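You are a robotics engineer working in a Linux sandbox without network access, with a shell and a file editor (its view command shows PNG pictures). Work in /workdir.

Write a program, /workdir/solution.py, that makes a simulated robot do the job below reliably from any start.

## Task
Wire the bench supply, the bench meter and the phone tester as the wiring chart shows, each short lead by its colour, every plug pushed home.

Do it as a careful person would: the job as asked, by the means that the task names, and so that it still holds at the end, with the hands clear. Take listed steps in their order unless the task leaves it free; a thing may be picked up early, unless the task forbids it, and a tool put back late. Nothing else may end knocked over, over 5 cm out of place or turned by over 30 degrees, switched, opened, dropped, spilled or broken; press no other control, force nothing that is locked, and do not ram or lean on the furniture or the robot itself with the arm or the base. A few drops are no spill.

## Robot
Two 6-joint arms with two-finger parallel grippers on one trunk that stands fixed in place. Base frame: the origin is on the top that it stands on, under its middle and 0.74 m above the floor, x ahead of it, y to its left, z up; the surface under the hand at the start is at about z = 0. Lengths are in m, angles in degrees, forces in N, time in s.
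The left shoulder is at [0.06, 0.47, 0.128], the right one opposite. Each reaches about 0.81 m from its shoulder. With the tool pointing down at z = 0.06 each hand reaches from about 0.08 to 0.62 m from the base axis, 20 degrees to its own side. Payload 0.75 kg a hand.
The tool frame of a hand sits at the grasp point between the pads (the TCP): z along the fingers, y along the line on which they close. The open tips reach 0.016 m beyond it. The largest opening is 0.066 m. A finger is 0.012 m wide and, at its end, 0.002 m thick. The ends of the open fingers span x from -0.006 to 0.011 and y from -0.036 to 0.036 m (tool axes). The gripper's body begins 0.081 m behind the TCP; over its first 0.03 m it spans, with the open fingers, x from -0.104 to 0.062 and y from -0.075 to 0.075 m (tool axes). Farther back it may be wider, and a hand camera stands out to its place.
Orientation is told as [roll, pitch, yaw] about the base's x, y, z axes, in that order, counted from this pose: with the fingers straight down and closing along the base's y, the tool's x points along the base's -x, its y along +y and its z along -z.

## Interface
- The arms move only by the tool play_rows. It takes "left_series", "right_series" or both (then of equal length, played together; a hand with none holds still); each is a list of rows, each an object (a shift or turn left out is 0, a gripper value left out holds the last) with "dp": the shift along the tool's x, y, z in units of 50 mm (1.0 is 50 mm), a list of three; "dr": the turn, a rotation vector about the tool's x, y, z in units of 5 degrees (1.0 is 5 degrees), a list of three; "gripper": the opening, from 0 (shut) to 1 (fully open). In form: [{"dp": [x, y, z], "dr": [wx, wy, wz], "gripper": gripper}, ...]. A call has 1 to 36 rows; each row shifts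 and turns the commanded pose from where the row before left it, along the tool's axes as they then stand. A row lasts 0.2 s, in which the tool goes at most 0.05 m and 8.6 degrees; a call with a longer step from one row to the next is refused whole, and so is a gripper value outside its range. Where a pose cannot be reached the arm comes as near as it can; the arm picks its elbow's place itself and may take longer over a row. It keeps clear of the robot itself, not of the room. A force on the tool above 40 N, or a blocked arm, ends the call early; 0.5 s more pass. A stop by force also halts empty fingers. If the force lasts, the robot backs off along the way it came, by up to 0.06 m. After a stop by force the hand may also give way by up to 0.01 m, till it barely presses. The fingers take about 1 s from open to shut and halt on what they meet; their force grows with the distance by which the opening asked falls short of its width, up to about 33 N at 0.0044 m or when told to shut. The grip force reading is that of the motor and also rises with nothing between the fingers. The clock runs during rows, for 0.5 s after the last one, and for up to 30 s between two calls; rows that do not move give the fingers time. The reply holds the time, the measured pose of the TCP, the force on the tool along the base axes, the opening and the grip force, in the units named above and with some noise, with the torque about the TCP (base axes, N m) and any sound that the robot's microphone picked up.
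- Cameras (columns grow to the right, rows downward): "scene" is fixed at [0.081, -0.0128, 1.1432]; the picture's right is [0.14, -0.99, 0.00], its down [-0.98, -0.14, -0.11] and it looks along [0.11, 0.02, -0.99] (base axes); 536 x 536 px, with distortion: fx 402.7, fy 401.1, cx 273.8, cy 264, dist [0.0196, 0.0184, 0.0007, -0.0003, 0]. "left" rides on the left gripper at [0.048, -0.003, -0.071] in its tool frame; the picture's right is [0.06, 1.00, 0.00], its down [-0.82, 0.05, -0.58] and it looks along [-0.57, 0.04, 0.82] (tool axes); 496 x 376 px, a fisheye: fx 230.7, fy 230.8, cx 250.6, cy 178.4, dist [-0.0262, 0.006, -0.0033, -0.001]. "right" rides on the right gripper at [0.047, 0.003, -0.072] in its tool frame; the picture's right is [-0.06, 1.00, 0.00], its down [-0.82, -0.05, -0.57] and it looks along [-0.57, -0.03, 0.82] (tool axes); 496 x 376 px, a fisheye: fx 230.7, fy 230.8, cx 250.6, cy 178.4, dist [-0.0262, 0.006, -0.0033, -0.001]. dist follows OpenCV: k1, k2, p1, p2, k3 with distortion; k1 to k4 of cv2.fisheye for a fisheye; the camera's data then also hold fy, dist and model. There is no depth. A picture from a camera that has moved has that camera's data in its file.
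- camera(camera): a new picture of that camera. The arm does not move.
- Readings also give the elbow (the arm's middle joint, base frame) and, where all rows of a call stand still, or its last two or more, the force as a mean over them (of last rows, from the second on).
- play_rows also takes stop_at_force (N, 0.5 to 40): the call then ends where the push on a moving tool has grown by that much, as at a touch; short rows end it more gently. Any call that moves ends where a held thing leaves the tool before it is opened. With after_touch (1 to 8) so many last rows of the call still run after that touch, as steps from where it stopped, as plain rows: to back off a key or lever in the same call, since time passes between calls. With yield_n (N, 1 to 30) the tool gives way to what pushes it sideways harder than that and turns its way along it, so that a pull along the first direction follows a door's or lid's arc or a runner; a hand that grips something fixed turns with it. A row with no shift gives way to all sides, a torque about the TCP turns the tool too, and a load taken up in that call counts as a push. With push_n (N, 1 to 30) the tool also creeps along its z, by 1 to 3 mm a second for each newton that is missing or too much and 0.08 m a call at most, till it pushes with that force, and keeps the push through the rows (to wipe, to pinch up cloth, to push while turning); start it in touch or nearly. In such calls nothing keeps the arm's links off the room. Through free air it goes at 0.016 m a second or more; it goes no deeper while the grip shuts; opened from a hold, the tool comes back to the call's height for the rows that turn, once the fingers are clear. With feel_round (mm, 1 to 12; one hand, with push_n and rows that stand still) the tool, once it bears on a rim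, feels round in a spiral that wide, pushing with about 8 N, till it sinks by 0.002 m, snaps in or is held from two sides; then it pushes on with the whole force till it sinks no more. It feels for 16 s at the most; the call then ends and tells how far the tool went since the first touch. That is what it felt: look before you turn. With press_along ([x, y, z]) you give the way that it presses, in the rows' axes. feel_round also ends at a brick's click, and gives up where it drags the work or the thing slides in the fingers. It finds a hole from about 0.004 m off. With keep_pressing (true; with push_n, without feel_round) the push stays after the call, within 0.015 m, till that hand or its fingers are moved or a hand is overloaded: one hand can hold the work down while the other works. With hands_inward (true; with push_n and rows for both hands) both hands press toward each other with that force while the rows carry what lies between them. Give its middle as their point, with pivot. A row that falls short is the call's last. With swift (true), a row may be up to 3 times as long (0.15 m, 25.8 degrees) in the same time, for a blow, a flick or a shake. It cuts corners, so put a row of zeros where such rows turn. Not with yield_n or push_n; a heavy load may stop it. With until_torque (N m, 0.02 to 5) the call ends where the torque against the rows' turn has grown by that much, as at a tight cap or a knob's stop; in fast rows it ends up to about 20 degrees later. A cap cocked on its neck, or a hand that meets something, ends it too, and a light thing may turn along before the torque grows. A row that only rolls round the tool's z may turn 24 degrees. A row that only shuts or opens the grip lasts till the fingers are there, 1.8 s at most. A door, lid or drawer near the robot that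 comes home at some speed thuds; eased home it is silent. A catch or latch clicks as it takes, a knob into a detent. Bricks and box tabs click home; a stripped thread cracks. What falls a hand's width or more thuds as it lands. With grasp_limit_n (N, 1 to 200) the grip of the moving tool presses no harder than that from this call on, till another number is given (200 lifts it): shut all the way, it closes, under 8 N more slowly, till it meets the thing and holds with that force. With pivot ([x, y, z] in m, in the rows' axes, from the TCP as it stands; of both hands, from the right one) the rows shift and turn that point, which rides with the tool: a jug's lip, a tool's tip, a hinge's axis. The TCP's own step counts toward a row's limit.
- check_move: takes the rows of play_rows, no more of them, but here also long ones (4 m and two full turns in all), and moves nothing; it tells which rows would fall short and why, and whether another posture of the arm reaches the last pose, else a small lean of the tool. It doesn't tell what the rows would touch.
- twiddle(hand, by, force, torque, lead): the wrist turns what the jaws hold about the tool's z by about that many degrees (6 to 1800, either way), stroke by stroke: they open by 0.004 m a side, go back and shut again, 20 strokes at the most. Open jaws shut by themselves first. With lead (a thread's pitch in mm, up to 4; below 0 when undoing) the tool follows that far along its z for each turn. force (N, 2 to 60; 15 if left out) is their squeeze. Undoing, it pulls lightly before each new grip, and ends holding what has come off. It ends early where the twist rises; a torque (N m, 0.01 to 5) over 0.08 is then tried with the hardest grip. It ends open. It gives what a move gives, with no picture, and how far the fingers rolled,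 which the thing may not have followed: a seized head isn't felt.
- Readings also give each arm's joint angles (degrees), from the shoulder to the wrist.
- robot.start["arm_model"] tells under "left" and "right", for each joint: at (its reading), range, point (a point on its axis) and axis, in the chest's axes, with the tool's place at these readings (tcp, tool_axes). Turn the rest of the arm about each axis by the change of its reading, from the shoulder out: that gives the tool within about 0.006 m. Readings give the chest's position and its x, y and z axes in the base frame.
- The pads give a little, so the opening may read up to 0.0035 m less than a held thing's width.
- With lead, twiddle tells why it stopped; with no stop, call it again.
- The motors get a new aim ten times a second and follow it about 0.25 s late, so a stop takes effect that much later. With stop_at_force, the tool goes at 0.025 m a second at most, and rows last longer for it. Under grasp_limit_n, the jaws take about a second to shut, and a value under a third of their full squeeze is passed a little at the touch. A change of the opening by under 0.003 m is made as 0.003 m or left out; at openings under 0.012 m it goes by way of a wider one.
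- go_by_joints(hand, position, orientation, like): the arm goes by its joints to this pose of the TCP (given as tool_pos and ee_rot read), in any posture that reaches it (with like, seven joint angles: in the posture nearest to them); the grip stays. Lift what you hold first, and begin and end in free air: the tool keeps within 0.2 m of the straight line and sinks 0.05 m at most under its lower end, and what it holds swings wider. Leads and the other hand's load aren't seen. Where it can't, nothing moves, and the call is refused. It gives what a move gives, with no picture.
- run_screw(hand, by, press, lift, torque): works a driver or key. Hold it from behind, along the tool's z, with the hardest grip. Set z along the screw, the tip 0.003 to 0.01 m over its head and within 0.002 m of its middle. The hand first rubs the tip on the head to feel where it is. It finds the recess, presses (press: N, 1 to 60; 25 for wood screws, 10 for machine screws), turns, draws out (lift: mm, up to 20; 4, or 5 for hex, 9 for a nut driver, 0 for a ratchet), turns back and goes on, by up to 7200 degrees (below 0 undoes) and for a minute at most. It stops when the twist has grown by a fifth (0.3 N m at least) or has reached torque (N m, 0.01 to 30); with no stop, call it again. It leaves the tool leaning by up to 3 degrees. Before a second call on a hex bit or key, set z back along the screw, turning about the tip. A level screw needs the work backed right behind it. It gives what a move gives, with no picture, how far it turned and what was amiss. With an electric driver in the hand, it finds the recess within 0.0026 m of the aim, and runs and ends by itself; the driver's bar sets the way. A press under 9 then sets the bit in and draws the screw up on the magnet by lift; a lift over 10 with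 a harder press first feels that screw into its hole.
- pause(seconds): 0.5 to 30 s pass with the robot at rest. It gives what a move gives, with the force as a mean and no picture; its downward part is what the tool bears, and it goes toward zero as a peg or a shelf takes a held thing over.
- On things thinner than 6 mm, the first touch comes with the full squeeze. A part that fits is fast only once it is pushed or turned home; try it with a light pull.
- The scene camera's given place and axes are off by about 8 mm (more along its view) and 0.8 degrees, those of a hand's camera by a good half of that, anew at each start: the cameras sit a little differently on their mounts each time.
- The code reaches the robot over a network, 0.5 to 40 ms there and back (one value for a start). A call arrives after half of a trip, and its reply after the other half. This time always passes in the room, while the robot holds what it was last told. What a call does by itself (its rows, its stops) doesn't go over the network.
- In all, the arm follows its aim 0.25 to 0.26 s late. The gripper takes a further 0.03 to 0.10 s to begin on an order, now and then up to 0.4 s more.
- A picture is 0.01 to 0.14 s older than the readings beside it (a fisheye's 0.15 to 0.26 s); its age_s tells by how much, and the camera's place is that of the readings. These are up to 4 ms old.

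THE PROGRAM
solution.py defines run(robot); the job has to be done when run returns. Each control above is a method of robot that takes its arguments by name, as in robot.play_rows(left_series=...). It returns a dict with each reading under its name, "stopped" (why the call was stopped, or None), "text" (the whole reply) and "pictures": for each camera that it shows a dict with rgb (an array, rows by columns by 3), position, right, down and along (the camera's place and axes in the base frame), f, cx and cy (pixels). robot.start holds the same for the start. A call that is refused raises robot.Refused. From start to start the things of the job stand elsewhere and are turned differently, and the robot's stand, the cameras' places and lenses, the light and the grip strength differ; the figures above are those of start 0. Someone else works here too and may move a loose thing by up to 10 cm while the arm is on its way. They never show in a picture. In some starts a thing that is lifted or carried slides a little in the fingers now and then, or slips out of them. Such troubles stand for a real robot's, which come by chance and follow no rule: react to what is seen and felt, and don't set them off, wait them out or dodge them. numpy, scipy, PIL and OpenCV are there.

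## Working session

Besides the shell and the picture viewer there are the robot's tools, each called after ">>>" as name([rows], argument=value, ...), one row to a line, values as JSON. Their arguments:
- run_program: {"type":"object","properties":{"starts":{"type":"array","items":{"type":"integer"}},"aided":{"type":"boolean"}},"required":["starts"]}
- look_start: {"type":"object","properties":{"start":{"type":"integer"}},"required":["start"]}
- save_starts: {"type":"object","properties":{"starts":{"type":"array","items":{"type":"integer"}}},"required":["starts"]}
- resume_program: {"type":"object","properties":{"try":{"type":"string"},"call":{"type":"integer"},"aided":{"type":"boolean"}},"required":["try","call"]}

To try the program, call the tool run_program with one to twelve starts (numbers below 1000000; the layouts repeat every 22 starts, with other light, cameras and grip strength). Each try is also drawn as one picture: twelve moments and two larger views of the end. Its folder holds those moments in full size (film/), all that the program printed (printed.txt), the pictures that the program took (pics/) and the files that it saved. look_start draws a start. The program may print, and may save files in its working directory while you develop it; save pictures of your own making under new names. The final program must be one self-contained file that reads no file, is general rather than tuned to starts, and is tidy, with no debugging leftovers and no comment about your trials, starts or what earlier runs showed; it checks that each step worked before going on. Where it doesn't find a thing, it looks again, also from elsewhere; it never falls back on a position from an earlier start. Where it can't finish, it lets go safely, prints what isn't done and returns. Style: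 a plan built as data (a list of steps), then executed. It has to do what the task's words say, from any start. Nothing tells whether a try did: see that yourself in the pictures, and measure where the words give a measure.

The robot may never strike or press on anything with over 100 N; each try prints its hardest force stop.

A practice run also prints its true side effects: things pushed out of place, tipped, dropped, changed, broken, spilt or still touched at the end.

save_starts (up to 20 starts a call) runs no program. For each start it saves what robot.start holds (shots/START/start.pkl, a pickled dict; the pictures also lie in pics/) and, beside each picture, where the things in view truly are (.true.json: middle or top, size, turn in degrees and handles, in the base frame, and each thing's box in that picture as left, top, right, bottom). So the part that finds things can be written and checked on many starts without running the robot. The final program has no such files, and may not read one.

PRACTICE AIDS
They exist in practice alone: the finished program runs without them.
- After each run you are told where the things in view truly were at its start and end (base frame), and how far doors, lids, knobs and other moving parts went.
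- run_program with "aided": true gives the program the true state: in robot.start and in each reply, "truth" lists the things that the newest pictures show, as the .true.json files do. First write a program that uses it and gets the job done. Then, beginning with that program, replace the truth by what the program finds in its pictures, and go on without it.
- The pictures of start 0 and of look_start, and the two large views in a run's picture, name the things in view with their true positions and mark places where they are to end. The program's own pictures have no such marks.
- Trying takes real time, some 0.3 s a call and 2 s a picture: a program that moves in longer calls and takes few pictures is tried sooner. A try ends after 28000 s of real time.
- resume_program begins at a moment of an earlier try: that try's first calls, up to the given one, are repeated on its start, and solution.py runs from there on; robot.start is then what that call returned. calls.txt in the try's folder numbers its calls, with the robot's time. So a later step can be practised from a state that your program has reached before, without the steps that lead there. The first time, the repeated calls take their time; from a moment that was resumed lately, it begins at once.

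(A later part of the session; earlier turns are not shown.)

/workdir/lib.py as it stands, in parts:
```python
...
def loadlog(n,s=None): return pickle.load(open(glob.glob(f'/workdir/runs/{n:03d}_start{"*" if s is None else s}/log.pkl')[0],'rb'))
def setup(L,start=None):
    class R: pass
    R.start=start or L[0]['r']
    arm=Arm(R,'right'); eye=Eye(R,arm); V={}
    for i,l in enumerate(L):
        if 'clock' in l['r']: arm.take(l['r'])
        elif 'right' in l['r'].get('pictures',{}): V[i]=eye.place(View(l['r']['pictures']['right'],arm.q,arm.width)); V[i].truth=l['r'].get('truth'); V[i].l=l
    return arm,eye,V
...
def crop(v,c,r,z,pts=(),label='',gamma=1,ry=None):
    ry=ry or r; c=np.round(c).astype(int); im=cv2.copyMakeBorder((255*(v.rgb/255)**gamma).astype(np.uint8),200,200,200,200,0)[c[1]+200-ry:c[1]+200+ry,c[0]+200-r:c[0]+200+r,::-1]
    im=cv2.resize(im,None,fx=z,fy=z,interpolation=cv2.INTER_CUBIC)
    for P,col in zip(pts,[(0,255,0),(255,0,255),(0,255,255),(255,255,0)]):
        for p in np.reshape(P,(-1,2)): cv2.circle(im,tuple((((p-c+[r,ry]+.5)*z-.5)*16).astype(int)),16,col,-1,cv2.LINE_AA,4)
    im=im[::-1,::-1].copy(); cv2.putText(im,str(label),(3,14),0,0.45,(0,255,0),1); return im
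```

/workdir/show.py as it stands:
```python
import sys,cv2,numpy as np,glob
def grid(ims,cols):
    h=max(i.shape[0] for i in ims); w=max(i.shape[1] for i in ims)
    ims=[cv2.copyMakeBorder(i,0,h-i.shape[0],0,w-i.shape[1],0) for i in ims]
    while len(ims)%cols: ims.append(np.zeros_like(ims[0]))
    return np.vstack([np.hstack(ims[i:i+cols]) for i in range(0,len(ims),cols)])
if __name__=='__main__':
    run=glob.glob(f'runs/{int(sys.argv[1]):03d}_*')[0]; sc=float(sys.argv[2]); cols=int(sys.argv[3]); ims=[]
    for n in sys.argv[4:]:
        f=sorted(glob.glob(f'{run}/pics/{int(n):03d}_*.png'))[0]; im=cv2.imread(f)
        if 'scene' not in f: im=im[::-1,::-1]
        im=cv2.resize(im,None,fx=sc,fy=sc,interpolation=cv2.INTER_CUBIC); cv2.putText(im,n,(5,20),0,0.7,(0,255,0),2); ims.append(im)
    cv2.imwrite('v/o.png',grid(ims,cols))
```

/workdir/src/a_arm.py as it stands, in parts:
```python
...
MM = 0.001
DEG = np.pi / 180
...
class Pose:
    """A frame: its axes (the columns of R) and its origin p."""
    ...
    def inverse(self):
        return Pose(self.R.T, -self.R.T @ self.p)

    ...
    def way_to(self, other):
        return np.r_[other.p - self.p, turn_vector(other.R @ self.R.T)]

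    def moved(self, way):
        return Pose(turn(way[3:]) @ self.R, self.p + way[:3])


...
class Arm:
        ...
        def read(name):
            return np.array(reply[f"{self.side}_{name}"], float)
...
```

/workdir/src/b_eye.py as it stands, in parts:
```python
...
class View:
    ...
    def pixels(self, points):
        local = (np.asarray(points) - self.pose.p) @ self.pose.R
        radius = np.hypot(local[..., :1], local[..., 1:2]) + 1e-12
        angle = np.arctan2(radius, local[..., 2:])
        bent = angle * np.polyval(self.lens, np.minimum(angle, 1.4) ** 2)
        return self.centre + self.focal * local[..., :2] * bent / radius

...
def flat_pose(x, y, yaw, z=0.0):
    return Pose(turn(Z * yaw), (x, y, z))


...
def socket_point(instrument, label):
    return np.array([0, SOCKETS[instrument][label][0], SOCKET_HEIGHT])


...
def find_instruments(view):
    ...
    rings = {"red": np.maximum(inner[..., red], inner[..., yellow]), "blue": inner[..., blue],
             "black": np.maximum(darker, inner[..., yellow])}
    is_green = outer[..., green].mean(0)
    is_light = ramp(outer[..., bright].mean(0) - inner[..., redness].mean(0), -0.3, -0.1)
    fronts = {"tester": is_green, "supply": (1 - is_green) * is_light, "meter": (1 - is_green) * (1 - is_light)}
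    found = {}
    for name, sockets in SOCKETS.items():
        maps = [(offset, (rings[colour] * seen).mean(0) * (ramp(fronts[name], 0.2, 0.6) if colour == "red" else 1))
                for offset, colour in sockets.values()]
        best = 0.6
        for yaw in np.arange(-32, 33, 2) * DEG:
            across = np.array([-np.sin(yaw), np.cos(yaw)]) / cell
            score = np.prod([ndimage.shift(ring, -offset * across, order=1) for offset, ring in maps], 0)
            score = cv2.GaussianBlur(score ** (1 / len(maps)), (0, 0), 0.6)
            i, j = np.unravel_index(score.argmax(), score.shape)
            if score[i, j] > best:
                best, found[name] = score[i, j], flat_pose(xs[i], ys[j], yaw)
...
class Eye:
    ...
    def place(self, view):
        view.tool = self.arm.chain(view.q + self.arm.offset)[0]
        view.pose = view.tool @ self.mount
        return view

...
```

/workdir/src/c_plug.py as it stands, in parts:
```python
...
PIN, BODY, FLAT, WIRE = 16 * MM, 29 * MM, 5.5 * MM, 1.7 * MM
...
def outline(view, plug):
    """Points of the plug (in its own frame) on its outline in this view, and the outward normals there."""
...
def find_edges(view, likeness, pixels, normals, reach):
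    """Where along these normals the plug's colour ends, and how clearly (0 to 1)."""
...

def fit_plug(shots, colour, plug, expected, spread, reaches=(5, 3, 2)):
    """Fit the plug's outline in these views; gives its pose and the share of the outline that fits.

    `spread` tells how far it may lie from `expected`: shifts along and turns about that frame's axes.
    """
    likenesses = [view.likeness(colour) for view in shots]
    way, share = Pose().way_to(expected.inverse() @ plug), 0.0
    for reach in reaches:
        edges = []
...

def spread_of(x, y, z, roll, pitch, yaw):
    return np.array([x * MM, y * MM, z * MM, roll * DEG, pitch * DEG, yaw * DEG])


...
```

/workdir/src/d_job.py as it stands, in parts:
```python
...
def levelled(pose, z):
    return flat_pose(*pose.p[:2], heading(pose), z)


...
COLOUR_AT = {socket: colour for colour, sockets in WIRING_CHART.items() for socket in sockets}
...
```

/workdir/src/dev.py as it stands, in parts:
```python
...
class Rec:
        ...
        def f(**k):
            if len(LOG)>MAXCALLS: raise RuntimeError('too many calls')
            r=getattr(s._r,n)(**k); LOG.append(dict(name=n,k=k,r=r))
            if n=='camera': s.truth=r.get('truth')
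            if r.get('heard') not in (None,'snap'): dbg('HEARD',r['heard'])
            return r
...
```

View /workdir/v/o.png

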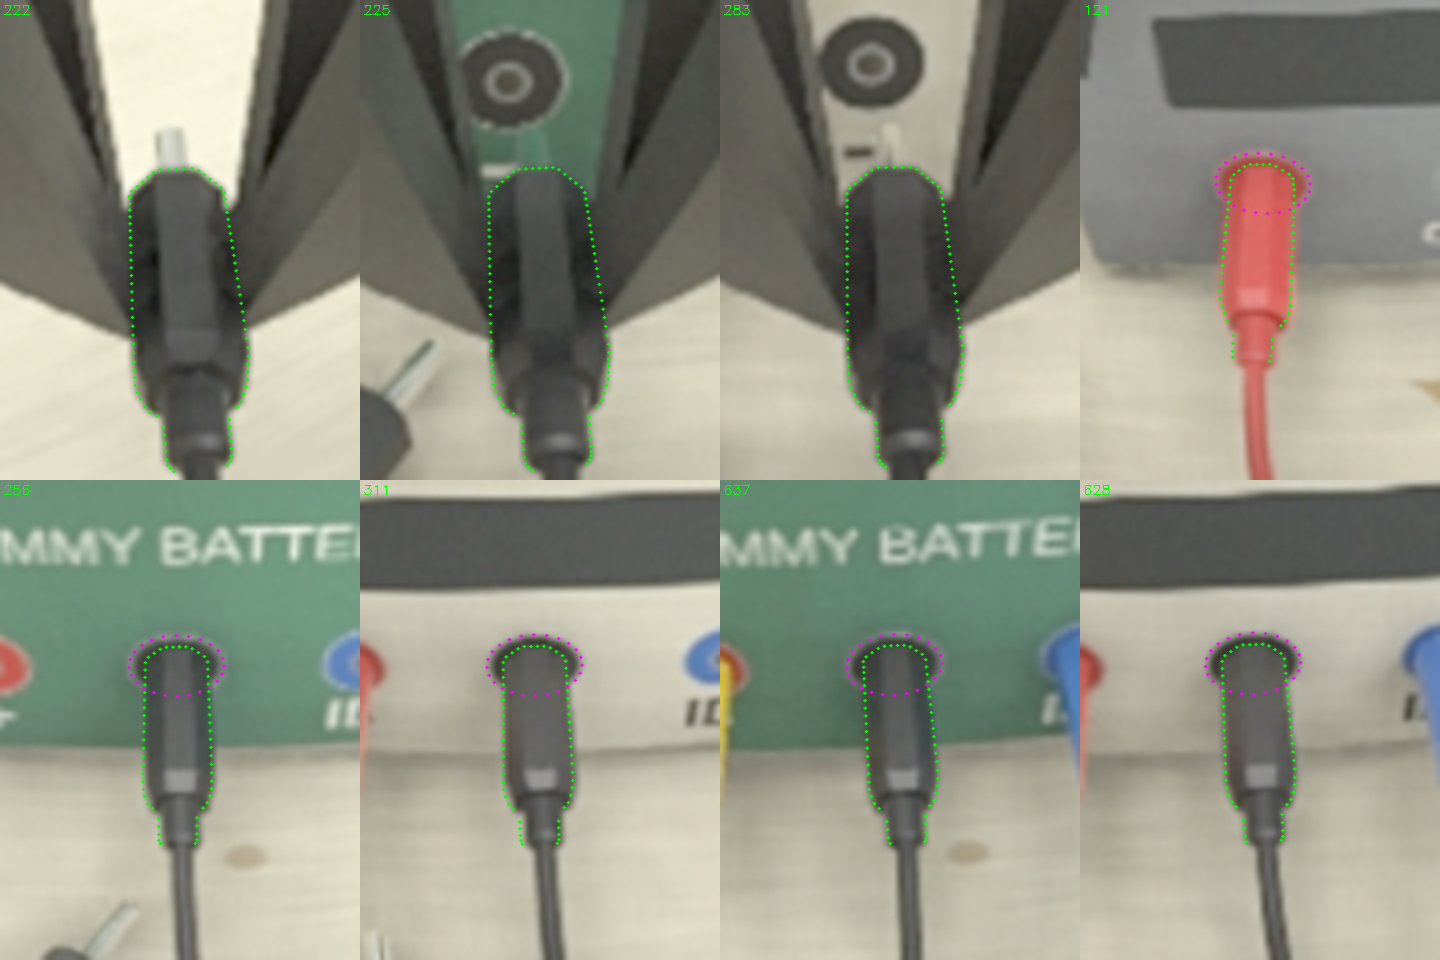

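```bash
cd /workdir && cat >> lib.py <<'E'
def replay(n,st=None):
    L=loadlog(n,st); arm,eye,V=setup(L); o,m,_=next(l['cal'] for l in L if 'cal' in l); arm.offset=o; eye.mount=eye.given_mount.moved(m); F={}; P=set()
    for i,l in enumerate(L):
        if 'cal' in l: F={k:flat_pose(*f) for k,f in l['cal'][2].items()}; P=l['plugged']
        if i in V:
            v=eye.place(V[i]); v.fronts=F; v.plugged=P
            if 'plug' in l: v.colour=l['plug'][0]; v.plug=Pose(*l['plug'][1:])
    lines=[l.strip() for l in open(glob.glob(f'/workdir/runs/{n:03d}_start{"*" if st is None else st}/out.txt')[0])]
    return L,V,[(int(l.split()[0]),l) for l in lines if l[:1].isdigit()]
def mmdeg(w): return (w/np.repeat([MM,DEG],3)).round(1)
def whole(v,label='',z=1,pts=(),gamma=.8): return crop(v,(248,188),248,z,pts,label,gamma,188)
E
python3 - <<'E'
s=open('/workdir/src/c_plug.py').read()
a=s.index('def fit_plug'); b=s.index('def spread_of')
s=s[:a]+'''def fit_plug(views, colour, plug, expected, spread, reaches=(5, 3, 2), behind=0.0):
    """Fit the plug's outline, from so far behind its front, in these views; gives its pose and the share that fits.

    `spread` tells how far it may lie from `expected`: shifts along and turns about that frame's axes.
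    A seventh unknown is the number of pixels by which blur swells the outline.
    """
    likenesses = [view.likeness(colour) for view in views]
    way, spread, share = np.r_[Pose().way_to(expected.inverse() @ plug), 0], np.r_[spread, 0.15], 0.0
    for reach in reaches:
        edges = []
        for view, likeness in zip(views, likenesses):
            points, normals = outline(view, plug)
            points, normals = points[points[:, 0] <= -behind], normals[points[:, 0] <= -behind]
            if len(points) < 8:
                return plug, 0.0
            edges.append((view, points, normals, *find_edges(view, likeness, view.pixels(plug(points)), normals, reach)))
        clear = np.concatenate([edge[-1] for edge in edges]) > 0.3

        def gaps(way):
            pose = expected @ Pose().moved(way[:6])
            return way[6] + np.concatenate([((view.pixels(pose(points)) - found) * normals).sum(1)
                                            for view, points, normals, found, _ in edges])

        for _ in range(4):
            gap = gaps(way)
            weight = clear / 0.8 / np.sqrt(1 + (gap / (0.25 * reach)) ** 2)
            slopes = np.stack([(gaps(way + 1e-5 * e) - gap) / 1e-5 for e in np.eye(7)], 1)
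            system = np.vstack([slopes * weight[:, None], np.diag(1 / spread)])
            way = way - np.linalg.lstsq(system, np.r_[gap * weight, way / spread], rcond=None)[0]
        plug, share = expected @ Pose().moved(way[:6]), np.mean(clear & (np.abs(gaps(way)) < 0.9))
    fit_plug.swell = way[6]  # dbg
    return plug, share


'''+s[b:]
open('/workdir/src/c_plug.py','w').write(s)
E
cat > t26.py <<'E'
from lib import *
for st in (0,2):
    L,V,T=replay(11,st); ks=sorted(V)
    for i,l in T:
        if ' examine ' in l:
            v=V[i]; p,sh=fit_plug([V[ks[ks.index(i)-1]],v],v.colour,v.plug,levelled(v.plug,FLAT),spread_of(5,5,2,10,5,10)); print(i,v.colour,(v.plug.p[2]/MM).round(1),'->',mmdeg(Pose().way_to(levelled(p,0).inverse()@p))[[2,4]],round(sh,2),fit_plug.swell.round(2),end='')
            v=V[ks[ks.index(i)+1]]; p,sh=fit_plug([v],v.colour,v.plug,v.plug,spread_of(2,1,2,3,3,1)); print('  held free',mmdeg(Pose().way_to(v.plug.inverse()@p))[[0,2,4]],round(sh,2),fit_plug.swell.round(2))
    for i,l in T:
        if 'in socket' in l:
            so=eval(l[l.index('('):l.index(')')+1]); v=V[i]; f=v.fronts[so[0]]@Pose(p=socket_point(*so))
            fits=[fit_plug([v],COLOUR_AT[so],f@Pose(p=-g*MM*X),f,spread_of(10,.7,.15,15,1.5,2),(4,3,2),10*MM) for g in (0,3,6,9,12)]
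            if max(f_[1] for f_ in fits)>.2: print(i,COLOUR_AT[so],' '.join('%.1f/%.2f'%(f.inverse()(p.p)[0]/MM,s) for p,s in fits))
E
python3 t26.py
```

```text
55 red 6.0 -> [ 5.4 -0.1] 1.0 0.2  held free [-1.5  0.9  2.2] 0.97 0.08
82 red 5.5 -> [5.3 0.4] 0.99 0.2  held free [-1.3  0.8  1.8] 0.96 0.06
142 red 8.0 -> [7.9 2.3] 1.0 0.03  held free [-0.  -0.1  0.3] 0.85 0.02
208 black 5.2 -> [ 4.6 -0.2] 1.0 0.19  held free [-0.8  0.4  1.3] 0.62 0.04
270 black 4.9 -> [ 4.7 -1.3] 0.91 0.22  held free [-0.7  0.4  1.4] 0.67 0.03
323 blue 5.9 -> [5.4 0.3] 1.0 0.19  held free [-1.5  0.9  2. ] 0.93 0.07
369 blue 8.3 -> [8.3 4.3] 0.97 0.0  held free [-0.2  0.1  0.3] 0.78 0.0
418 yellow 6.2 -> [6.1 1.4] 0.86 0.07  held free [-1.1  0.7  1.3] 0.73 0.06
472 yellow 6.7 -> [6.5 0.9] 1.0 0.09  held free [-0.9  0.5  1.2] 0.95 0.05
554 yellow 20.0 -> [ 19.2 -11.2] 0.95 0.32  held free [-1.5  1.3  1.6] 0.91 0.1
121 red -0.6/1.00 -0.6/1.00 -0.6/1.00 -0.8/0.92 -0.9/0.92
196 red -0.6/1.00 -0.6/1.00 -0.6/1.00 -0.6/1.00 -0.5/1.00
256 black -0.7/0.86 -0.7/0.86 -0.6/0.91 -0.7/0.87 -1.9/0.60
311 black -0.3/1.00 -0.3/1.00 -0.4/1.00 -0.4/1.00 -1.4/0.63
357 blue -0.9/1.00 -0.9/1.00 -0.9/1.00 -0.9/0.97 -0.7/0.88
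406 blue -0.9/1.00 -0.9/1.00 -0.9/1.00 -0.9/1.00 -0.7/0.91
458 yellow -0.7/1.00 -0.7/1.00 -0.7/1.00 -0.7/1.00 -0.7/0.69
616 yellow -0.3/1.00 -0.3/1.00 -0.4/1.00 -0.8/1.00 -0.5/1.00
619 red -0.6/1.00 -0.6/1.00 -0.6/1.00 -0.8/1.00 -0.9/0.97
622 yellow -0.2/1.00 -0.2/1.00 -0.2/1.00 -0.3/1.00 -0.5/0.72
625 red -0.3/1.00 -0.3/1.00 -0.3/1.00 -0.3/1.00 -0.2/0.92
628 black -0.4/1.00 -0.4/1.00 -0.3/1.00 -0.1/1.00 -0.7/0.82
631 blue -0.4/1.00 -0.4/1.00 -0.5/1.00 -0.3/1.00 -0.3/0.95
634 yellow -0.5/1.00 -0.5/1.00 -0.5/1.00 -0.4/1.00 -0.5/0.95
637 black -0.4/0.91 -0.4/0.91 -0.5/0.87 -0.6/0.88 -0.5/0.82
640 blue -0.6/1.00 -0.6/1.00 -0.6/1.00 -0.5/1.00 -0.3/0.89
58 red 5.9 -> [5.6 0.3] 1.0 0.15  held free [-1.2  0.8  1.8] 0.95 0.08
111 red 6.5 -> [6.3 0.9] 0.97 0.12  held free [-0.5  0.2  1.1] 0.87 0.05
163 black 6.0 -> [5.7 0.4] 0.95 0.09  held free [-0.5  0.3  0.8] 0.63 0.03
216 black 5.6 -> [5.4 0.1] 0.88 0.15  held free [-0.7  0.5  1.1] 0.62 0.05
274 blue 5.8 -> [ 5.6 -1. ] 0.97 0.15  held free [-0.9  0.4  1.6] 0.95 0.05
326 blue 5.9 -> [ 5.6 -0.2] 1.0 0.17  held free [-1.   0.6  1.5] 0.98 0.08
375 yellow 5.9 -> [ 5.7 -0.3] 0.98 0.13  held free [-0.9  0.5  1.3] 0.94 0.06
425 yellow 6.1 -> [5.9 0.6] 0.93 0.09  held free [-0.5  0.3  0.9] 0.85 0.06
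99 red -0.8/1.00 -0.8/1.00 -0.8/1.00 -0.8/1.00 -0.9/0.71
151 red -0.9/1.00 -0.9/1.00 -0.9/0.97 -0.8/0.95 -0.7/1.00
204 black -0.5/1.00 -0.5/1.00 -0.5/1.00 -0.5/1.00 -0.5/0.88
262 black -0.6/0.87 -0.6/0.87 -0.7/0.85 -0.6/0.87 -0.7/0.73
314 blue -0.9/1.00 -0.9/1.00 -0.9/1.00 -0.8/0.97 -0.6/0.95
363 blue -0.8/0.97 -0.8/0.97 -0.9/0.97 -0.5/0.82 -0.8/0.74
413 yellow -0.7/1.00 -0.7/1.00 -0.8/1.00 -0.7/1.00 -0.5/0.95
477 yellow -4.7/1.00 -6.2/1.00 -6.2/1.00 -6.2/1.00 -6.2/1.00
513 yellow -0.5/0.97 -0.5/0.97 -0.5/0.97 -0.1/0.92 -0.6/0.77
516 red -0.6/1.00 -0.6/1.00 -0.6/1.00 -0.6/1.00 -0.2/0.95
519 yellow -0.1/0.94 -0.1/0.94 -0.1/1.00 -0.2/0.97 -0.5/0.78
522 red -0.7/1.00 -0.6/1.00 -0.6/1.00 -0.6/0.97 -0.6/1.00
525 black -0.6/1.00 -0.6/1.00 -0.6/1.00 -0.5/0.97 -0.9/0.81
528 blue -0.6/1.00 -0.6/1.00 -0.6/1.00 -0.5/0.97 -0.5/0.97
531 yellow -0.7/1.00 -0.8/1.00 -0.8/1.00 -0.8/1.00 -0.1/0.85
534 black -0.5/0.80 -0.5/0.80 -0.5/0.84 -0.5/0.77 -0.8/0.62
537 blue -1.0/1.00 -1.0/1.00 -1.0/1.00 -0.9/1.00 -0.9/0.97
```

```bash
cd /workdir && cat mk.sh && wc -l src/*.py && cat src/a_arm.py
```

```text
cd /workdir; cat src/[a-z]_*.py src/dev.py > solution.py; python3 -m py_compile solution.py
  233 src/a_arm.py
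  239 src/b_eye.py
  147 src/c_plug.py
  557 src/d_job.py
   37 src/dev.py
 1213 total
import collections
import contextlib
import itertools

import cv2
import numpy as np
from scipy import ndimage
from scipy.optimize import least_squares
from scipy.spatial.transform import Rotation

MM = 0.001
DEG = np.pi / 180
X, Y, Z = np.eye(3)
FULL_OPENING = 0.066


class Trouble(Exception):
    """A step did not work."""


# ---------------------------------------------------------------- geometry

def turn(vector):
    return cv2.Rodrigues(np.asarray(vector, float))[0]


def turn_vector(matrix):
    return Rotation.from_matrix(matrix).as_rotvec()


def unit(vector):
    return vector / (np.linalg.norm(vector, axis=-1, keepdims=True) + 1e-12)


class Pose:
    """A frame: its axes (the columns of R) and its origin p."""

    def __init__(self, R=None, p=(0, 0, 0)):
        self.R = np.eye(3) if R is None else R
        self.p = np.array(p, float)

    def __matmul__(self, other):
        return Pose(self.R @ other.R, self(other.p))

    def __call__(self, points):
        return np.asarray(points) @ self.R.T + self.p

    def inverse(self):
        return Pose(self.R.T, -self.R.T @ self.p)

    def shifted(self, shift):
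        return Pose(self.R, self.p + shift)

    def way_to(self, other):
        return np.r_[other.p - self.p, turn_vector(other.R @ self.R.T)]

    def moved(self, way):
        return Pose(turn(way[3:]) @ self.R, self.p + way[:3])


def hand_axes(yaw=0.0, lean=0.0, roll=0.0):
    """Tool axes: fingers down, tips leaning ahead, rolled about and turned to the heading."""
    return turn(Z * yaw) @ turn(X * roll) @ turn(-Y * lean) @ np.diag([-1.0, 1.0, -1.0])


# ---------------------------------------------------------------- the arm

class Arm:
    """One arm, moved in true poses: joint offsets and joint friction are allowed for."""

    JOINTS = [0, 1, 3, 4, 5, 6]
    JERK = np.array([0.06, 0.12, 0.09, 0.12, 0.12, 0.15]) * DEG
    STIFFNESS = np.array([165, 230, 250, 70, 190, 10])

    def __init__(self, robot, side):
        self.robot, self.side = robot, side
        model = robot.start["arm_model"][side]
        chest = Pose(np.array(robot.start["chest axes"]).T, robot.start["chest position"])
        self.rest = np.array(model["at"])[self.JOINTS] * DEG
        self.range = np.array(model["range"])[self.JOINTS] * DEG
        self.axes = unit(np.array(model["axis"])[self.JOINTS]) @ chest.R.T
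        self.points = chest(np.array(model["point"])[self.JOINTS])
        self.rest_tool = chest @ Pose(turn(turn_vector(np.array(model["tool_axes"]).T)), model["tcp"])
        self.offset = np.zeros(6)
        self.take(robot.start)
        self.command = self.read_pose

    def chain(self, q):
        """The tool's pose and its Jacobian at these joint angles."""
        frame, axes, points = Pose(), [], []
        for axis, point, angle in zip(self.axes, self.points, q - self.rest):
            axes.append(frame.R @ axis)
            points.append(frame(point))
            R = turn(axis * angle)
            frame = frame @ Pose(R, point - R @ point)
        tool = frame @ self.rest_tool
        return tool, np.c_[np.cross(axes, tool.p - np.array(points)), axes].T

    def solve(self, pose, q):
        """Joint angles near q for this tool pose, or None."""
        for _ in range(40):
            tool, jacobian = self.chain(q)
            way = tool.way_to(pose)
            if np.abs(way).max() < 1e-5:
                return q
            step = np.linalg.solve(jacobian.T @ jacobian + 1e-6 * np.eye(6), jacobian.T @ way)
            q = q + step * min(1.0, 0.4 / np.abs(step).max())
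        return None

    def reaches(self, pose):
        q = self.solve(pose, self.q + self.offset)
        return q is not None and bool(np.all((q > self.range[:, 0] + 6 * DEG) & (q < self.range[:, 1] - 6 * DEG)))

    def take(self, reply):
        def read(name):
            return np.array(reply[f"{self.side}_{name}"], float)
        R = Rotation.from_euler("xyz", read("ee_rot"), degrees=True).as_matrix() @ hand_axes()
        self.read_pose = Pose(R, read("tool_pos"))
        q = read("joint angles")[self.JOINTS] * DEG
        tool, jacobian = self.chain(q)
        weight = np.repeat([1 / (0.1 * MM), 1 / (0.06 * DEG)], 3)
        system = np.vstack([jacobian * weight[:, None], np.eye(6) / (0.035 * DEG)])
        self.q = q + np.linalg.lstsq(system, np.r_[tool.way_to(self.read_pose) * weight, np.zeros(6)], rcond=None)[0]
        self.force = read("mean force" if f"{self.side}_mean force" in reply else "force")
        self.width = float(read("gripper_width"))
        self.heard = str(reply.get("heard") or "")

    @property
    def pose(self):
        return self.chain(self.q + self.offset)[0]

    def play(self, commands, opening=None, **options):
        """Send commanded poses as rows."""
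        rows, last = [], self.command
        for command in commands:
            way = last.way_to(command)
            count = int(max(np.linalg.norm(way[:3]) / 0.048, np.linalg.norm(way[3:]) / (8.3 * DEG))) + 1
            for pose in [last.moved(way * (i + 1) / count) for i in range(count)]:
                step = last.inverse() @ pose
                row = {"dp": (step.p / 0.05).tolist(), "dr": (turn_vector(step.R) / (5 * DEG)).tolist()}
                if opening is not None:
                    row["gripper"] = float(np.clip(opening / FULL_OPENING, 0, 1))
                rows.append((row, pose))
                last = pose
        for first in range(0, len(rows), 36):
            part = rows[first:first + 36]
            reply = self.robot.play_rows(**{f"{self.side}_series": [row for row, _ in part]}, **options)
            self.take(reply)
            self.command = part[-1][1]
            if reply["stopped"]:
                self.command = self.read_pose
                raise Trouble(f"the arm was stopped: {reply['stopped']}")

    def go_by_joints(self, pose):
        """Go to a pose as the motors read it, which also makes the commanded pose known exactly."""
        angles = Rotation.from_matrix(pose.R @ hand_axes().T).as_euler("xyz", degrees=True)
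        reply = self.robot.go_by_joints(hand=self.side, position=pose.p.tolist(), orientation=angles.tolist())
        self.take(reply)
        self.command = self.read_pose if reply["stopped"] else pose

    def grip(self, opening):
        self.play([self.command] * 5, opening)

    @staticmethod
    def leads(q):
        """How far the command must lead each joint to move it down, and up, against friction and sag."""
        load = np.sin(q[1])
        return np.array([[-0.2, -1.76 - 1.55 * load, -0.8, -0.15, -0.24, -0.15],
                         [0.12, -0.02 - 0.65 * load, 0.0, 0.16, 0.2, 0.1]]) * DEG

    def lag(self):
        aim = self.solve(self.command, self.q)
        return np.zeros(6) if aim is None else aim - self.q

    def move(self, *poses, speed=0.15, opening=None):
        """Go along straight lines through these poses, easing into the last."""
        at, q, commands = self.pose, self.q + self.offset, []
        lead = self.lag()
        for pose in poses:
            way = at.way_to(pose)
            count = int(max(np.linalg.norm(way[:3]) / (0.2 * speed), np.linalg.norm(way[3:]) / (7 * DEG))) + 1
            shares = np.arange(1, count + 1) / count
            if pose is poses[-1]:
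                shares = np.r_[shares[:-1], 1 - 0.4 / count, 1 - 0.1 / count, 1, 1]
            for share in shares:
                q_next = self.solve(at.moved(way * share), q)
                if q_next is None:
                    raise Trouble("a pose is out of reach")
                lead = np.clip(np.clip(lead, *self.leads(q)) + 8 * (q_next - q), *self.leads(q_next))
                q = q_next
                commands.append(self.chain(q - self.offset + lead)[0])
            at = pose
        self.play(commands, opening)

    def settle(self, pose, point=(0, 0, 0), within=(0.6, 0.6, 0.6), tries=6):
        """Nudge the joints till this point of the tool is within so many mm of its place in the given pose."""
        extra, scale = np.zeros(6), np.r_[np.array(within) * MM, [1.6 * DEG] * 3]
        for _ in range(tries):
            tool, jacobian = self.chain(self.q + self.offset)
            miss = np.r_[pose(point) - tool(point), tool.way_to(pose)[3:]] / scale
            if np.abs(miss).max() < 1:
                return
            jacobian[:3] += np.cross(jacobian[3:].T, tool(point) - tool.p).T
            step = self.best_nudge(jacobian / scale[:, None], miss)
            before, lag, (down, up) = self.q, self.lag(), self.leads(self.q)
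            lead = (down + up) / 2 + 0.45 * np.sign(step) * (up - down) + extra
            lead = np.where(step == 0, np.clip(lag, lead - 0.3 * (up - down), lead + 0.3 * (up - down)), lead)
            self.play([self.chain(before + lag + share * (step + lead - lag))[0] for share in (0.6, 0.9, 1)])
            extra += 0.6 * np.clip(before + step - self.q, -0.3 * DEG, 0.3 * DEG)

    def best_nudge(self, jacobian, miss):
        """A joint step against this miss; since each joint slips in jerks, only the worthwhile ones move."""
        jerks, options = self.JERK * np.linalg.norm(jacobian, axis=0), []
        for chosen in itertools.product((0, 1), repeat=6):
            if any(chosen):
                step = np.linalg.lstsq(jacobian * chosen, miss, rcond=None)[0] * chosen
                options.append((np.sum((jacobian @ step - miss) ** 2) + np.sum((jerks * chosen) ** 2), step))
        return min(options, key=lambda option: option[0])[1]

    def press(self, pose, point, force, wiggle=0.0):
        """Lean on the soft joints so that, in this pose, this point of the tool exerts this force and no other."""
        q = self.solve(pose, self.q + self.offset)
        if q is None:
            raise Trouble("a pose is out of reach")
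        tool, jacobian = self.chain(q)
        down, up = self.leads(q)
        going = np.clip(np.linalg.solve(jacobian, np.r_[unit(force), 0, 0, 0]), -1, 1)
        aim = q - self.offset + (down + up + going * (up - down)) / 2
        aim += jacobian.T @ np.r_[force, np.cross(tool(point) - tool.p, force)] / self.STIFFNESS
        phases = np.linspace(0, 2 * np.pi, 13) if wiggle else [0]
        sways = [wiggle * np.array([0.1 * np.sin(2 * phase), 0, 0, 0, 0, np.sin(phase)]) for phase in phases]
        commands = [self.chain(aim + sway)[0] for sway in sways]
        self.play([self.command.moved(self.command.way_to(commands[0]) / 2)] + commands + commands[-1:] * 2)
```

```bash
cd /workdir && cat src/b_eye.py
```

```text
# ---------------------------------------------------------------- pictures

def ramp(value, start, end):
    return np.clip((value - start) / (end - start), 0, 1)


class View:
    """A picture of the hand's fisheye camera, with the arm's state when it was taken."""

    def __init__(self, picture, q, width):
        self.rgb = picture["rgb"].astype(np.float32)
        self.log = np.log(cv2.GaussianBlur(self.rgb, (0, 0), 0.7) + 6)
        self.focal = np.array([picture["f"], picture["fy"]])
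        self.centre = np.array([picture["cx"], picture["cy"]])
        self.lens = np.r_[np.array(picture["dist"])[::-1], 1]
        self.q, self.width = q, width
        self.tool = self.pose = None

    def pixels(self, points):
        local = (np.asarray(points) - self.pose.p) @ self.pose.R
        radius = np.hypot(local[..., :1], local[..., 1:2]) + 1e-12
        angle = np.arctan2(radius, local[..., 2:])
        bent = angle * np.polyval(self.lens, np.minimum(angle, 1.4) ** 2)
        return self.centre + self.focal * local[..., :2] * bent / radius

    def rays(self, pixels):
        flat = (np.asarray(pixels, float) - self.centre) / self.focal
        angle = bent = np.linalg.norm(flat, axis=-1, keepdims=True)
        for _ in range(8):
            angle = bent / np.polyval(self.lens, angle ** 2)
        return np.concatenate([unit(flat) * np.sin(angle), np.cos(angle)], -1) @ self.pose.R.T

    def on_plane(self, pixel, point, normal):
        ray = self.rays(pixel)
        return self.pose.p + ray * ((point - self.pose.p) @ normal) / (ray @ normal)

    def likeness(self, colour):
        """From 0 to 1, how much each pixel has this colour."""
        r, g, b = np.moveaxis(self.log, 2, 0)
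        if colour == "red":
            return ramp(r - g, 0.4, 0.7) * ramp(g - b, 0.6, 0.4)
        if colour == "yellow":
            return ramp(g - b, 0.5, 0.8) * ramp(r - g, 0.6, 0.4)
        if colour == "blue":
            return ramp(b - r, 0.35, 0.6) * ramp(b - g, 0.1, 0.25)
        if colour == "green":
            return ramp(g - r, 0.15, 0.35) * ramp(g - b, 0.0, 0.15)
        bright = self.log.max(2)
        around = cv2.morphologyEx(cv2.blur(bright, (5, 5)), cv2.MORPH_CLOSE, np.ones((61, 61), np.uint8))
        return ramp(around - bright, 0.5, 0.85) * ramp(np.ptp(self.log, axis=2), 0.65, 0.45)

    def covered(self, solids):
        """Mask of the pixels on which these convex solids, given by their corners, lie."""
        mask = np.zeros(self.rgb.shape[:2], np.uint8)
        for corners in solids:
            points = np.vstack([corners, (corners[:, None] + corners[None]).reshape(-1, 3) / 2])
            cv2.fillConvexPoly(mask, cv2.convexHull(self.pixels(points).round().astype(np.int32)), 1)
        return mask > 0

    def blind(self):
        """Mask of the fingers and of the dark border round the fisheye's circle."""
        rows, columns = np.indices(self.rgb.shape[:2])
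        border = np.hypot(columns - self.centre[0], rows - self.centre[1]) > 1.03 * self.focal[0]
        return border | self.covered([self.tool(part) for part in finger_parts(self.width)])


def sample(image, pixels, smooth=cv2.INTER_LINEAR):
    pixels = np.asarray(pixels, np.float32)
    return cv2.remap(image, pixels[..., 0], pixels[..., 1], smooth)


def finger_parts(width):
    """Convex pieces of both fingers, in tool axes."""
    pieces = ([(16, -3, 9, 0, 2.5), (-38, -23, 19, 6, 27)],
              [(-38, -23, 19, 6, 27), (-44, -25, 26, 6.5, 28)],
              [(-44, -25, 26, 6.5, 28), (-58, -30, 26, 7.5, 30)])
    return [np.array([(x * MM, side * (width / 2 + y * MM), z * MM)
                      for z, front, rear, inner, outer in piece for x in (front, rear) for y in (inner, outer)])
            for side in (-1, 1) for piece in pieces]


def fingertip_pixels(views):
    """The corners of the open fingertips in tool axes, and where the pictures show them."""
    view, zoom, found = views[-1], 4, []
    bright = np.percentile([v.rgb.max(2) for v in views], 70, axis=0).astype(np.float32)
    for side in (-1, 1):
        corner = np.array([8.2, side * 33.3, 15.5]) * MM
        guess = view.pixels(view.tool(corner))
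        left, top = guess.astype(int) - 32
        patch = cv2.resize(bright[top:top + 64, left:left + 64], None, fx=zoom, fy=zoom, interpolation=cv2.INTER_CUBIC)
        labels, count = ndimage.label(patch < np.percentile(patch, [5, 75]).mean())
        if count:
            rows, columns = np.nonzero(labels == np.bincount(labels[labels > 0]).argmax())
            points = (np.c_[columns, rows] + 0.5) / zoom - 0.5 + [left, top]
            reach = points @ unit(view.pixels(view.tool(corner + np.array([1.5, -side, 0]) * MM)) - guess)
            tip = points[reach > reach.max() - 0.4].mean(0)
            if np.abs(tip - guess).max() < 28:
                found.append((corner, tip))
    return found


# ---------------------------------------------------------------- instruments
# An instrument's frame lies at the foot of its front's middle: x into the case, y left, z up.

SOCKETS = {
    "meter": {"A": (20 * MM, "red"), "COM": (-20 * MM, "black")},
    "supply": {"+": (35 * MM, "red"), "-": (0.0, "black"), "ID": (-35 * MM, "blue")},
    "tester": {"+": (35 * MM, "red"), "-": (0.0, "black"), "ID": (-35 * MM, "blue")},
}
SOCKET_HEIGHT = 31.5 * MM
CASE = np.array([110, 116, 80]) * MM
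HEIGHTS = {"meter": 80 * MM, "supply": 80 * MM, "tester": 93 * MM}
CASE_CORNERS = np.array([(x, y, z) for x in (0, 1) for y in (-0.5, 0.5) for z in (0, 1)]) * CASE


def flat_pose(x, y, yaw, z=0.0):
    return Pose(turn(Z * yaw), (x, y, z))


def heading(pose):
    return np.arctan2(pose.R[1, 0], pose.R[0, 0])


def socket_point(instrument, label):
    return np.array([0, SOCKETS[instrument][label][0], SOCKET_HEIGHT])


def circle(angles):
    return np.stack([0 * angles, np.cos(angles), np.sin(angles)], -1)


def find_instruments(view):
    """Rough frames of the instruments whose rows of socket rings this view shows from above."""
    cell = 1.5 * MM
    xs = view.pose.p[0] + np.arange(0.07, 0.32, cell)
    ys = view.pose.p[1] + np.arange(-0.25, 0.25, cell)
    grid = np.stack(np.broadcast_arrays(xs[:, None], ys[None], SOCKET_HEIGHT), -1)
    image = np.dstack([view.likeness(c) for c in ("red", "blue", "yellow", "green")]
                      + [view.log[..., 0], view.log.max(2), ~view.blind()]).astype(np.float32)
    red, blue, yellow, green, redness, bright, free = range(7)
    # Only the upper part of a ring counts, since a plug hides the rest.
    ways = circle(np.linspace(-20, 200, 8) * DEG)
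    inner, outer = (np.array([sample(image, view.pixels(grid + way * radius)) for way in ways])
                    for radius in (5.7 * MM, 11.8 * MM))
    seen = inner[..., free] * outer[..., free] * (1 - outer[..., :green].max(-1))
    darker = ramp(outer[..., bright] - inner[..., bright], 0.1, 0.45) * (1 - inner[..., :yellow].max(-1))
    rings = {"red": np.maximum(inner[..., red], inner[..., yellow]), "blue": inner[..., blue],
             "black": np.maximum(darker, inner[..., yellow])}
    is_green = outer[..., green].mean(0)
    is_light = ramp(outer[..., bright].mean(0) - inner[..., redness].mean(0), -0.3, -0.1)
    fronts = {"tester": is_green, "supply": (1 - is_green) * is_light, "meter": (1 - is_green) * (1 - is_light)}
    found = {}
    for name, sockets in SOCKETS.items():
        maps = [(offset, (rings[colour] * seen).mean(0) * (ramp(fronts[name], 0.2, 0.6) if colour == "red" else 1))
                for offset, colour in sockets.values()]
        best = 0.6
        for yaw in np.arange(-32, 33, 2) * DEG:
            across = np.array([-np.sin(yaw), np.cos(yaw)]) / cell
            score = np.prod([ndimage.shift(ring, -offset * across, order=1) for offset, ring in maps], 0)
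            score = cv2.GaussianBlur(score ** (1 / len(maps)), (0, 0), 0.6)
            i, j = np.unravel_index(score.argmax(), score.shape)
            if score[i, j] > best:
                best, found[name] = score[i, j], flat_pose(xs[i], ys[j], yaw)
    return found


def ring_pixel(view, socket, share=0.7, solids=()):
    """The pixel of the middle of the ring near this socket frame, if that share of its rim is seen."""
    step, count = 0.25 * MM, 48
    ways = circle(np.arange(count) * 2 * np.pi / count)
    radii = 4 * MM + step * np.arange(37)
    terms, rays = np.c_[np.ones(count), ways[:, 1:]], np.arange(count)
    hidden, centre = (view.blind() | view.covered(solids)).astype(np.float32), socket.p
    for _ in range(4):
        pixels = view.pixels(centre + (ways[:, None] * radii[:, None]) @ socket.R.T)
        profiles = sample(view.rgb, pixels, cv2.INTER_CUBIC)
        free = sample(hidden, pixels)[:, 10:25].max(1) < 0.5
        if free.mean() < share:
            return None
        rim = np.median(profiles[free, 10:27], 0)
        misfit = np.stack([((profiles[:, k:k + 17] - rim) ** 2).mean((1, 2)) for k in range(21)], 1)
        k = misfit[:, 1:-1].argmin(1) + 1
        before, at, after = misfit[rays, k - 1], misfit[rays, k], misfit[rays, k + 1]
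        shifts = step * (k - 10 + np.clip(0.5 * (before - after) / np.maximum(before - 2 * at + after, 1e-9), -1, 1))
        weights = good = free * (at < 0.5 * rim.var(0).mean()) * 1.0
        for _ in range(3):
            fit = np.linalg.lstsq(terms * weights[:, None], shifts * weights, rcond=None)[0]
            left = np.abs(shifts - terms @ fit)
            weights = good / (1 + (left / (0.4 * MM)) ** 2)
        centre = centre + socket.R[:, 1:] @ fit[1:]
    return view.pixels(centre) if (good * (left < 0.7 * MM)).mean() >= share else None


class Eye:
    """The hand camera. It learns its mount and the arm's joint offsets from the socket rings."""

    def __init__(self, robot, arm):
        self.robot, self.arm = robot, arm
        picture = robot.start["pictures"][arm.side]
        axes = turn(turn_vector(np.stack([picture[name] for name in ("right", "down", "along")], 1)))
        self.mount = self.given_mount = arm.read_pose.inverse() @ Pose(axes, picture["position"])

    def place(self, view):
        view.tool = self.arm.chain(view.q + self.arm.offset)[0]
        view.pose = view.tool @ self.mount
        return view

    def look(self):
        picture = self.robot.camera(camera=self.arm.side)["pictures"][self.arm.side]
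        return self.place(View(picture, self.arm.q, self.arm.width))

    def calibrate(self, views, sightings, fronts):
        """Fit joint offsets, mount and instrument frames together; gives the frames and the misfit in pixels."""
        names, tips = list(fronts), fingertip_pixels(views)
        spread = np.r_[np.array([0.4, 0.5, 0.5, 1.5, 1.5, 3]) * DEG, [4 * MM] * 3, [0.8 * DEG] * 3]

        def misfit(x):
            self.arm.offset, self.mount = x[:6], self.given_mount.moved(x[6:12])
            frames = {name: flat_pose(*place) for name, place in zip(names, x[12:].reshape(-1, 3))}
            for view in views:
                self.place(view)
            rings = [view.pixels(frames[name](socket_point(name, label))) - pixel
                     for view, name, label, pixel in sightings]
            fingers = [views[0].pixels(views[0].tool(corner)) - pixel for corner, pixel in tips]
            return np.r_[np.ravel(rings) / 0.3, np.ravel(fingers) / 0.6, x[:12] / spread], frames, rings

        x = np.r_[self.arm.offset, self.given_mount.way_to(self.mount),
                  np.ravel([(*fronts[name].p[:2], heading(fronts[name])) for name in names])]
        x = least_squares(lambda x: misfit(x)[0], x, loss="soft_l1", f_scale=1.5, x_scale=0.01, max_nfev=40).x
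        _, frames, rings = misfit(x)
        return frames, np.median(np.linalg.norm(rings, axis=1))


def ring_sightings(view, fronts):
    found = [(view, name, label, ring_pixel(view, front @ Pose(p=socket_point(name, label))))
             for name, front in fronts.items() for label in SOCKETS[name]]
    return [sighting for sighting in found if sighting[3] is not None]
```

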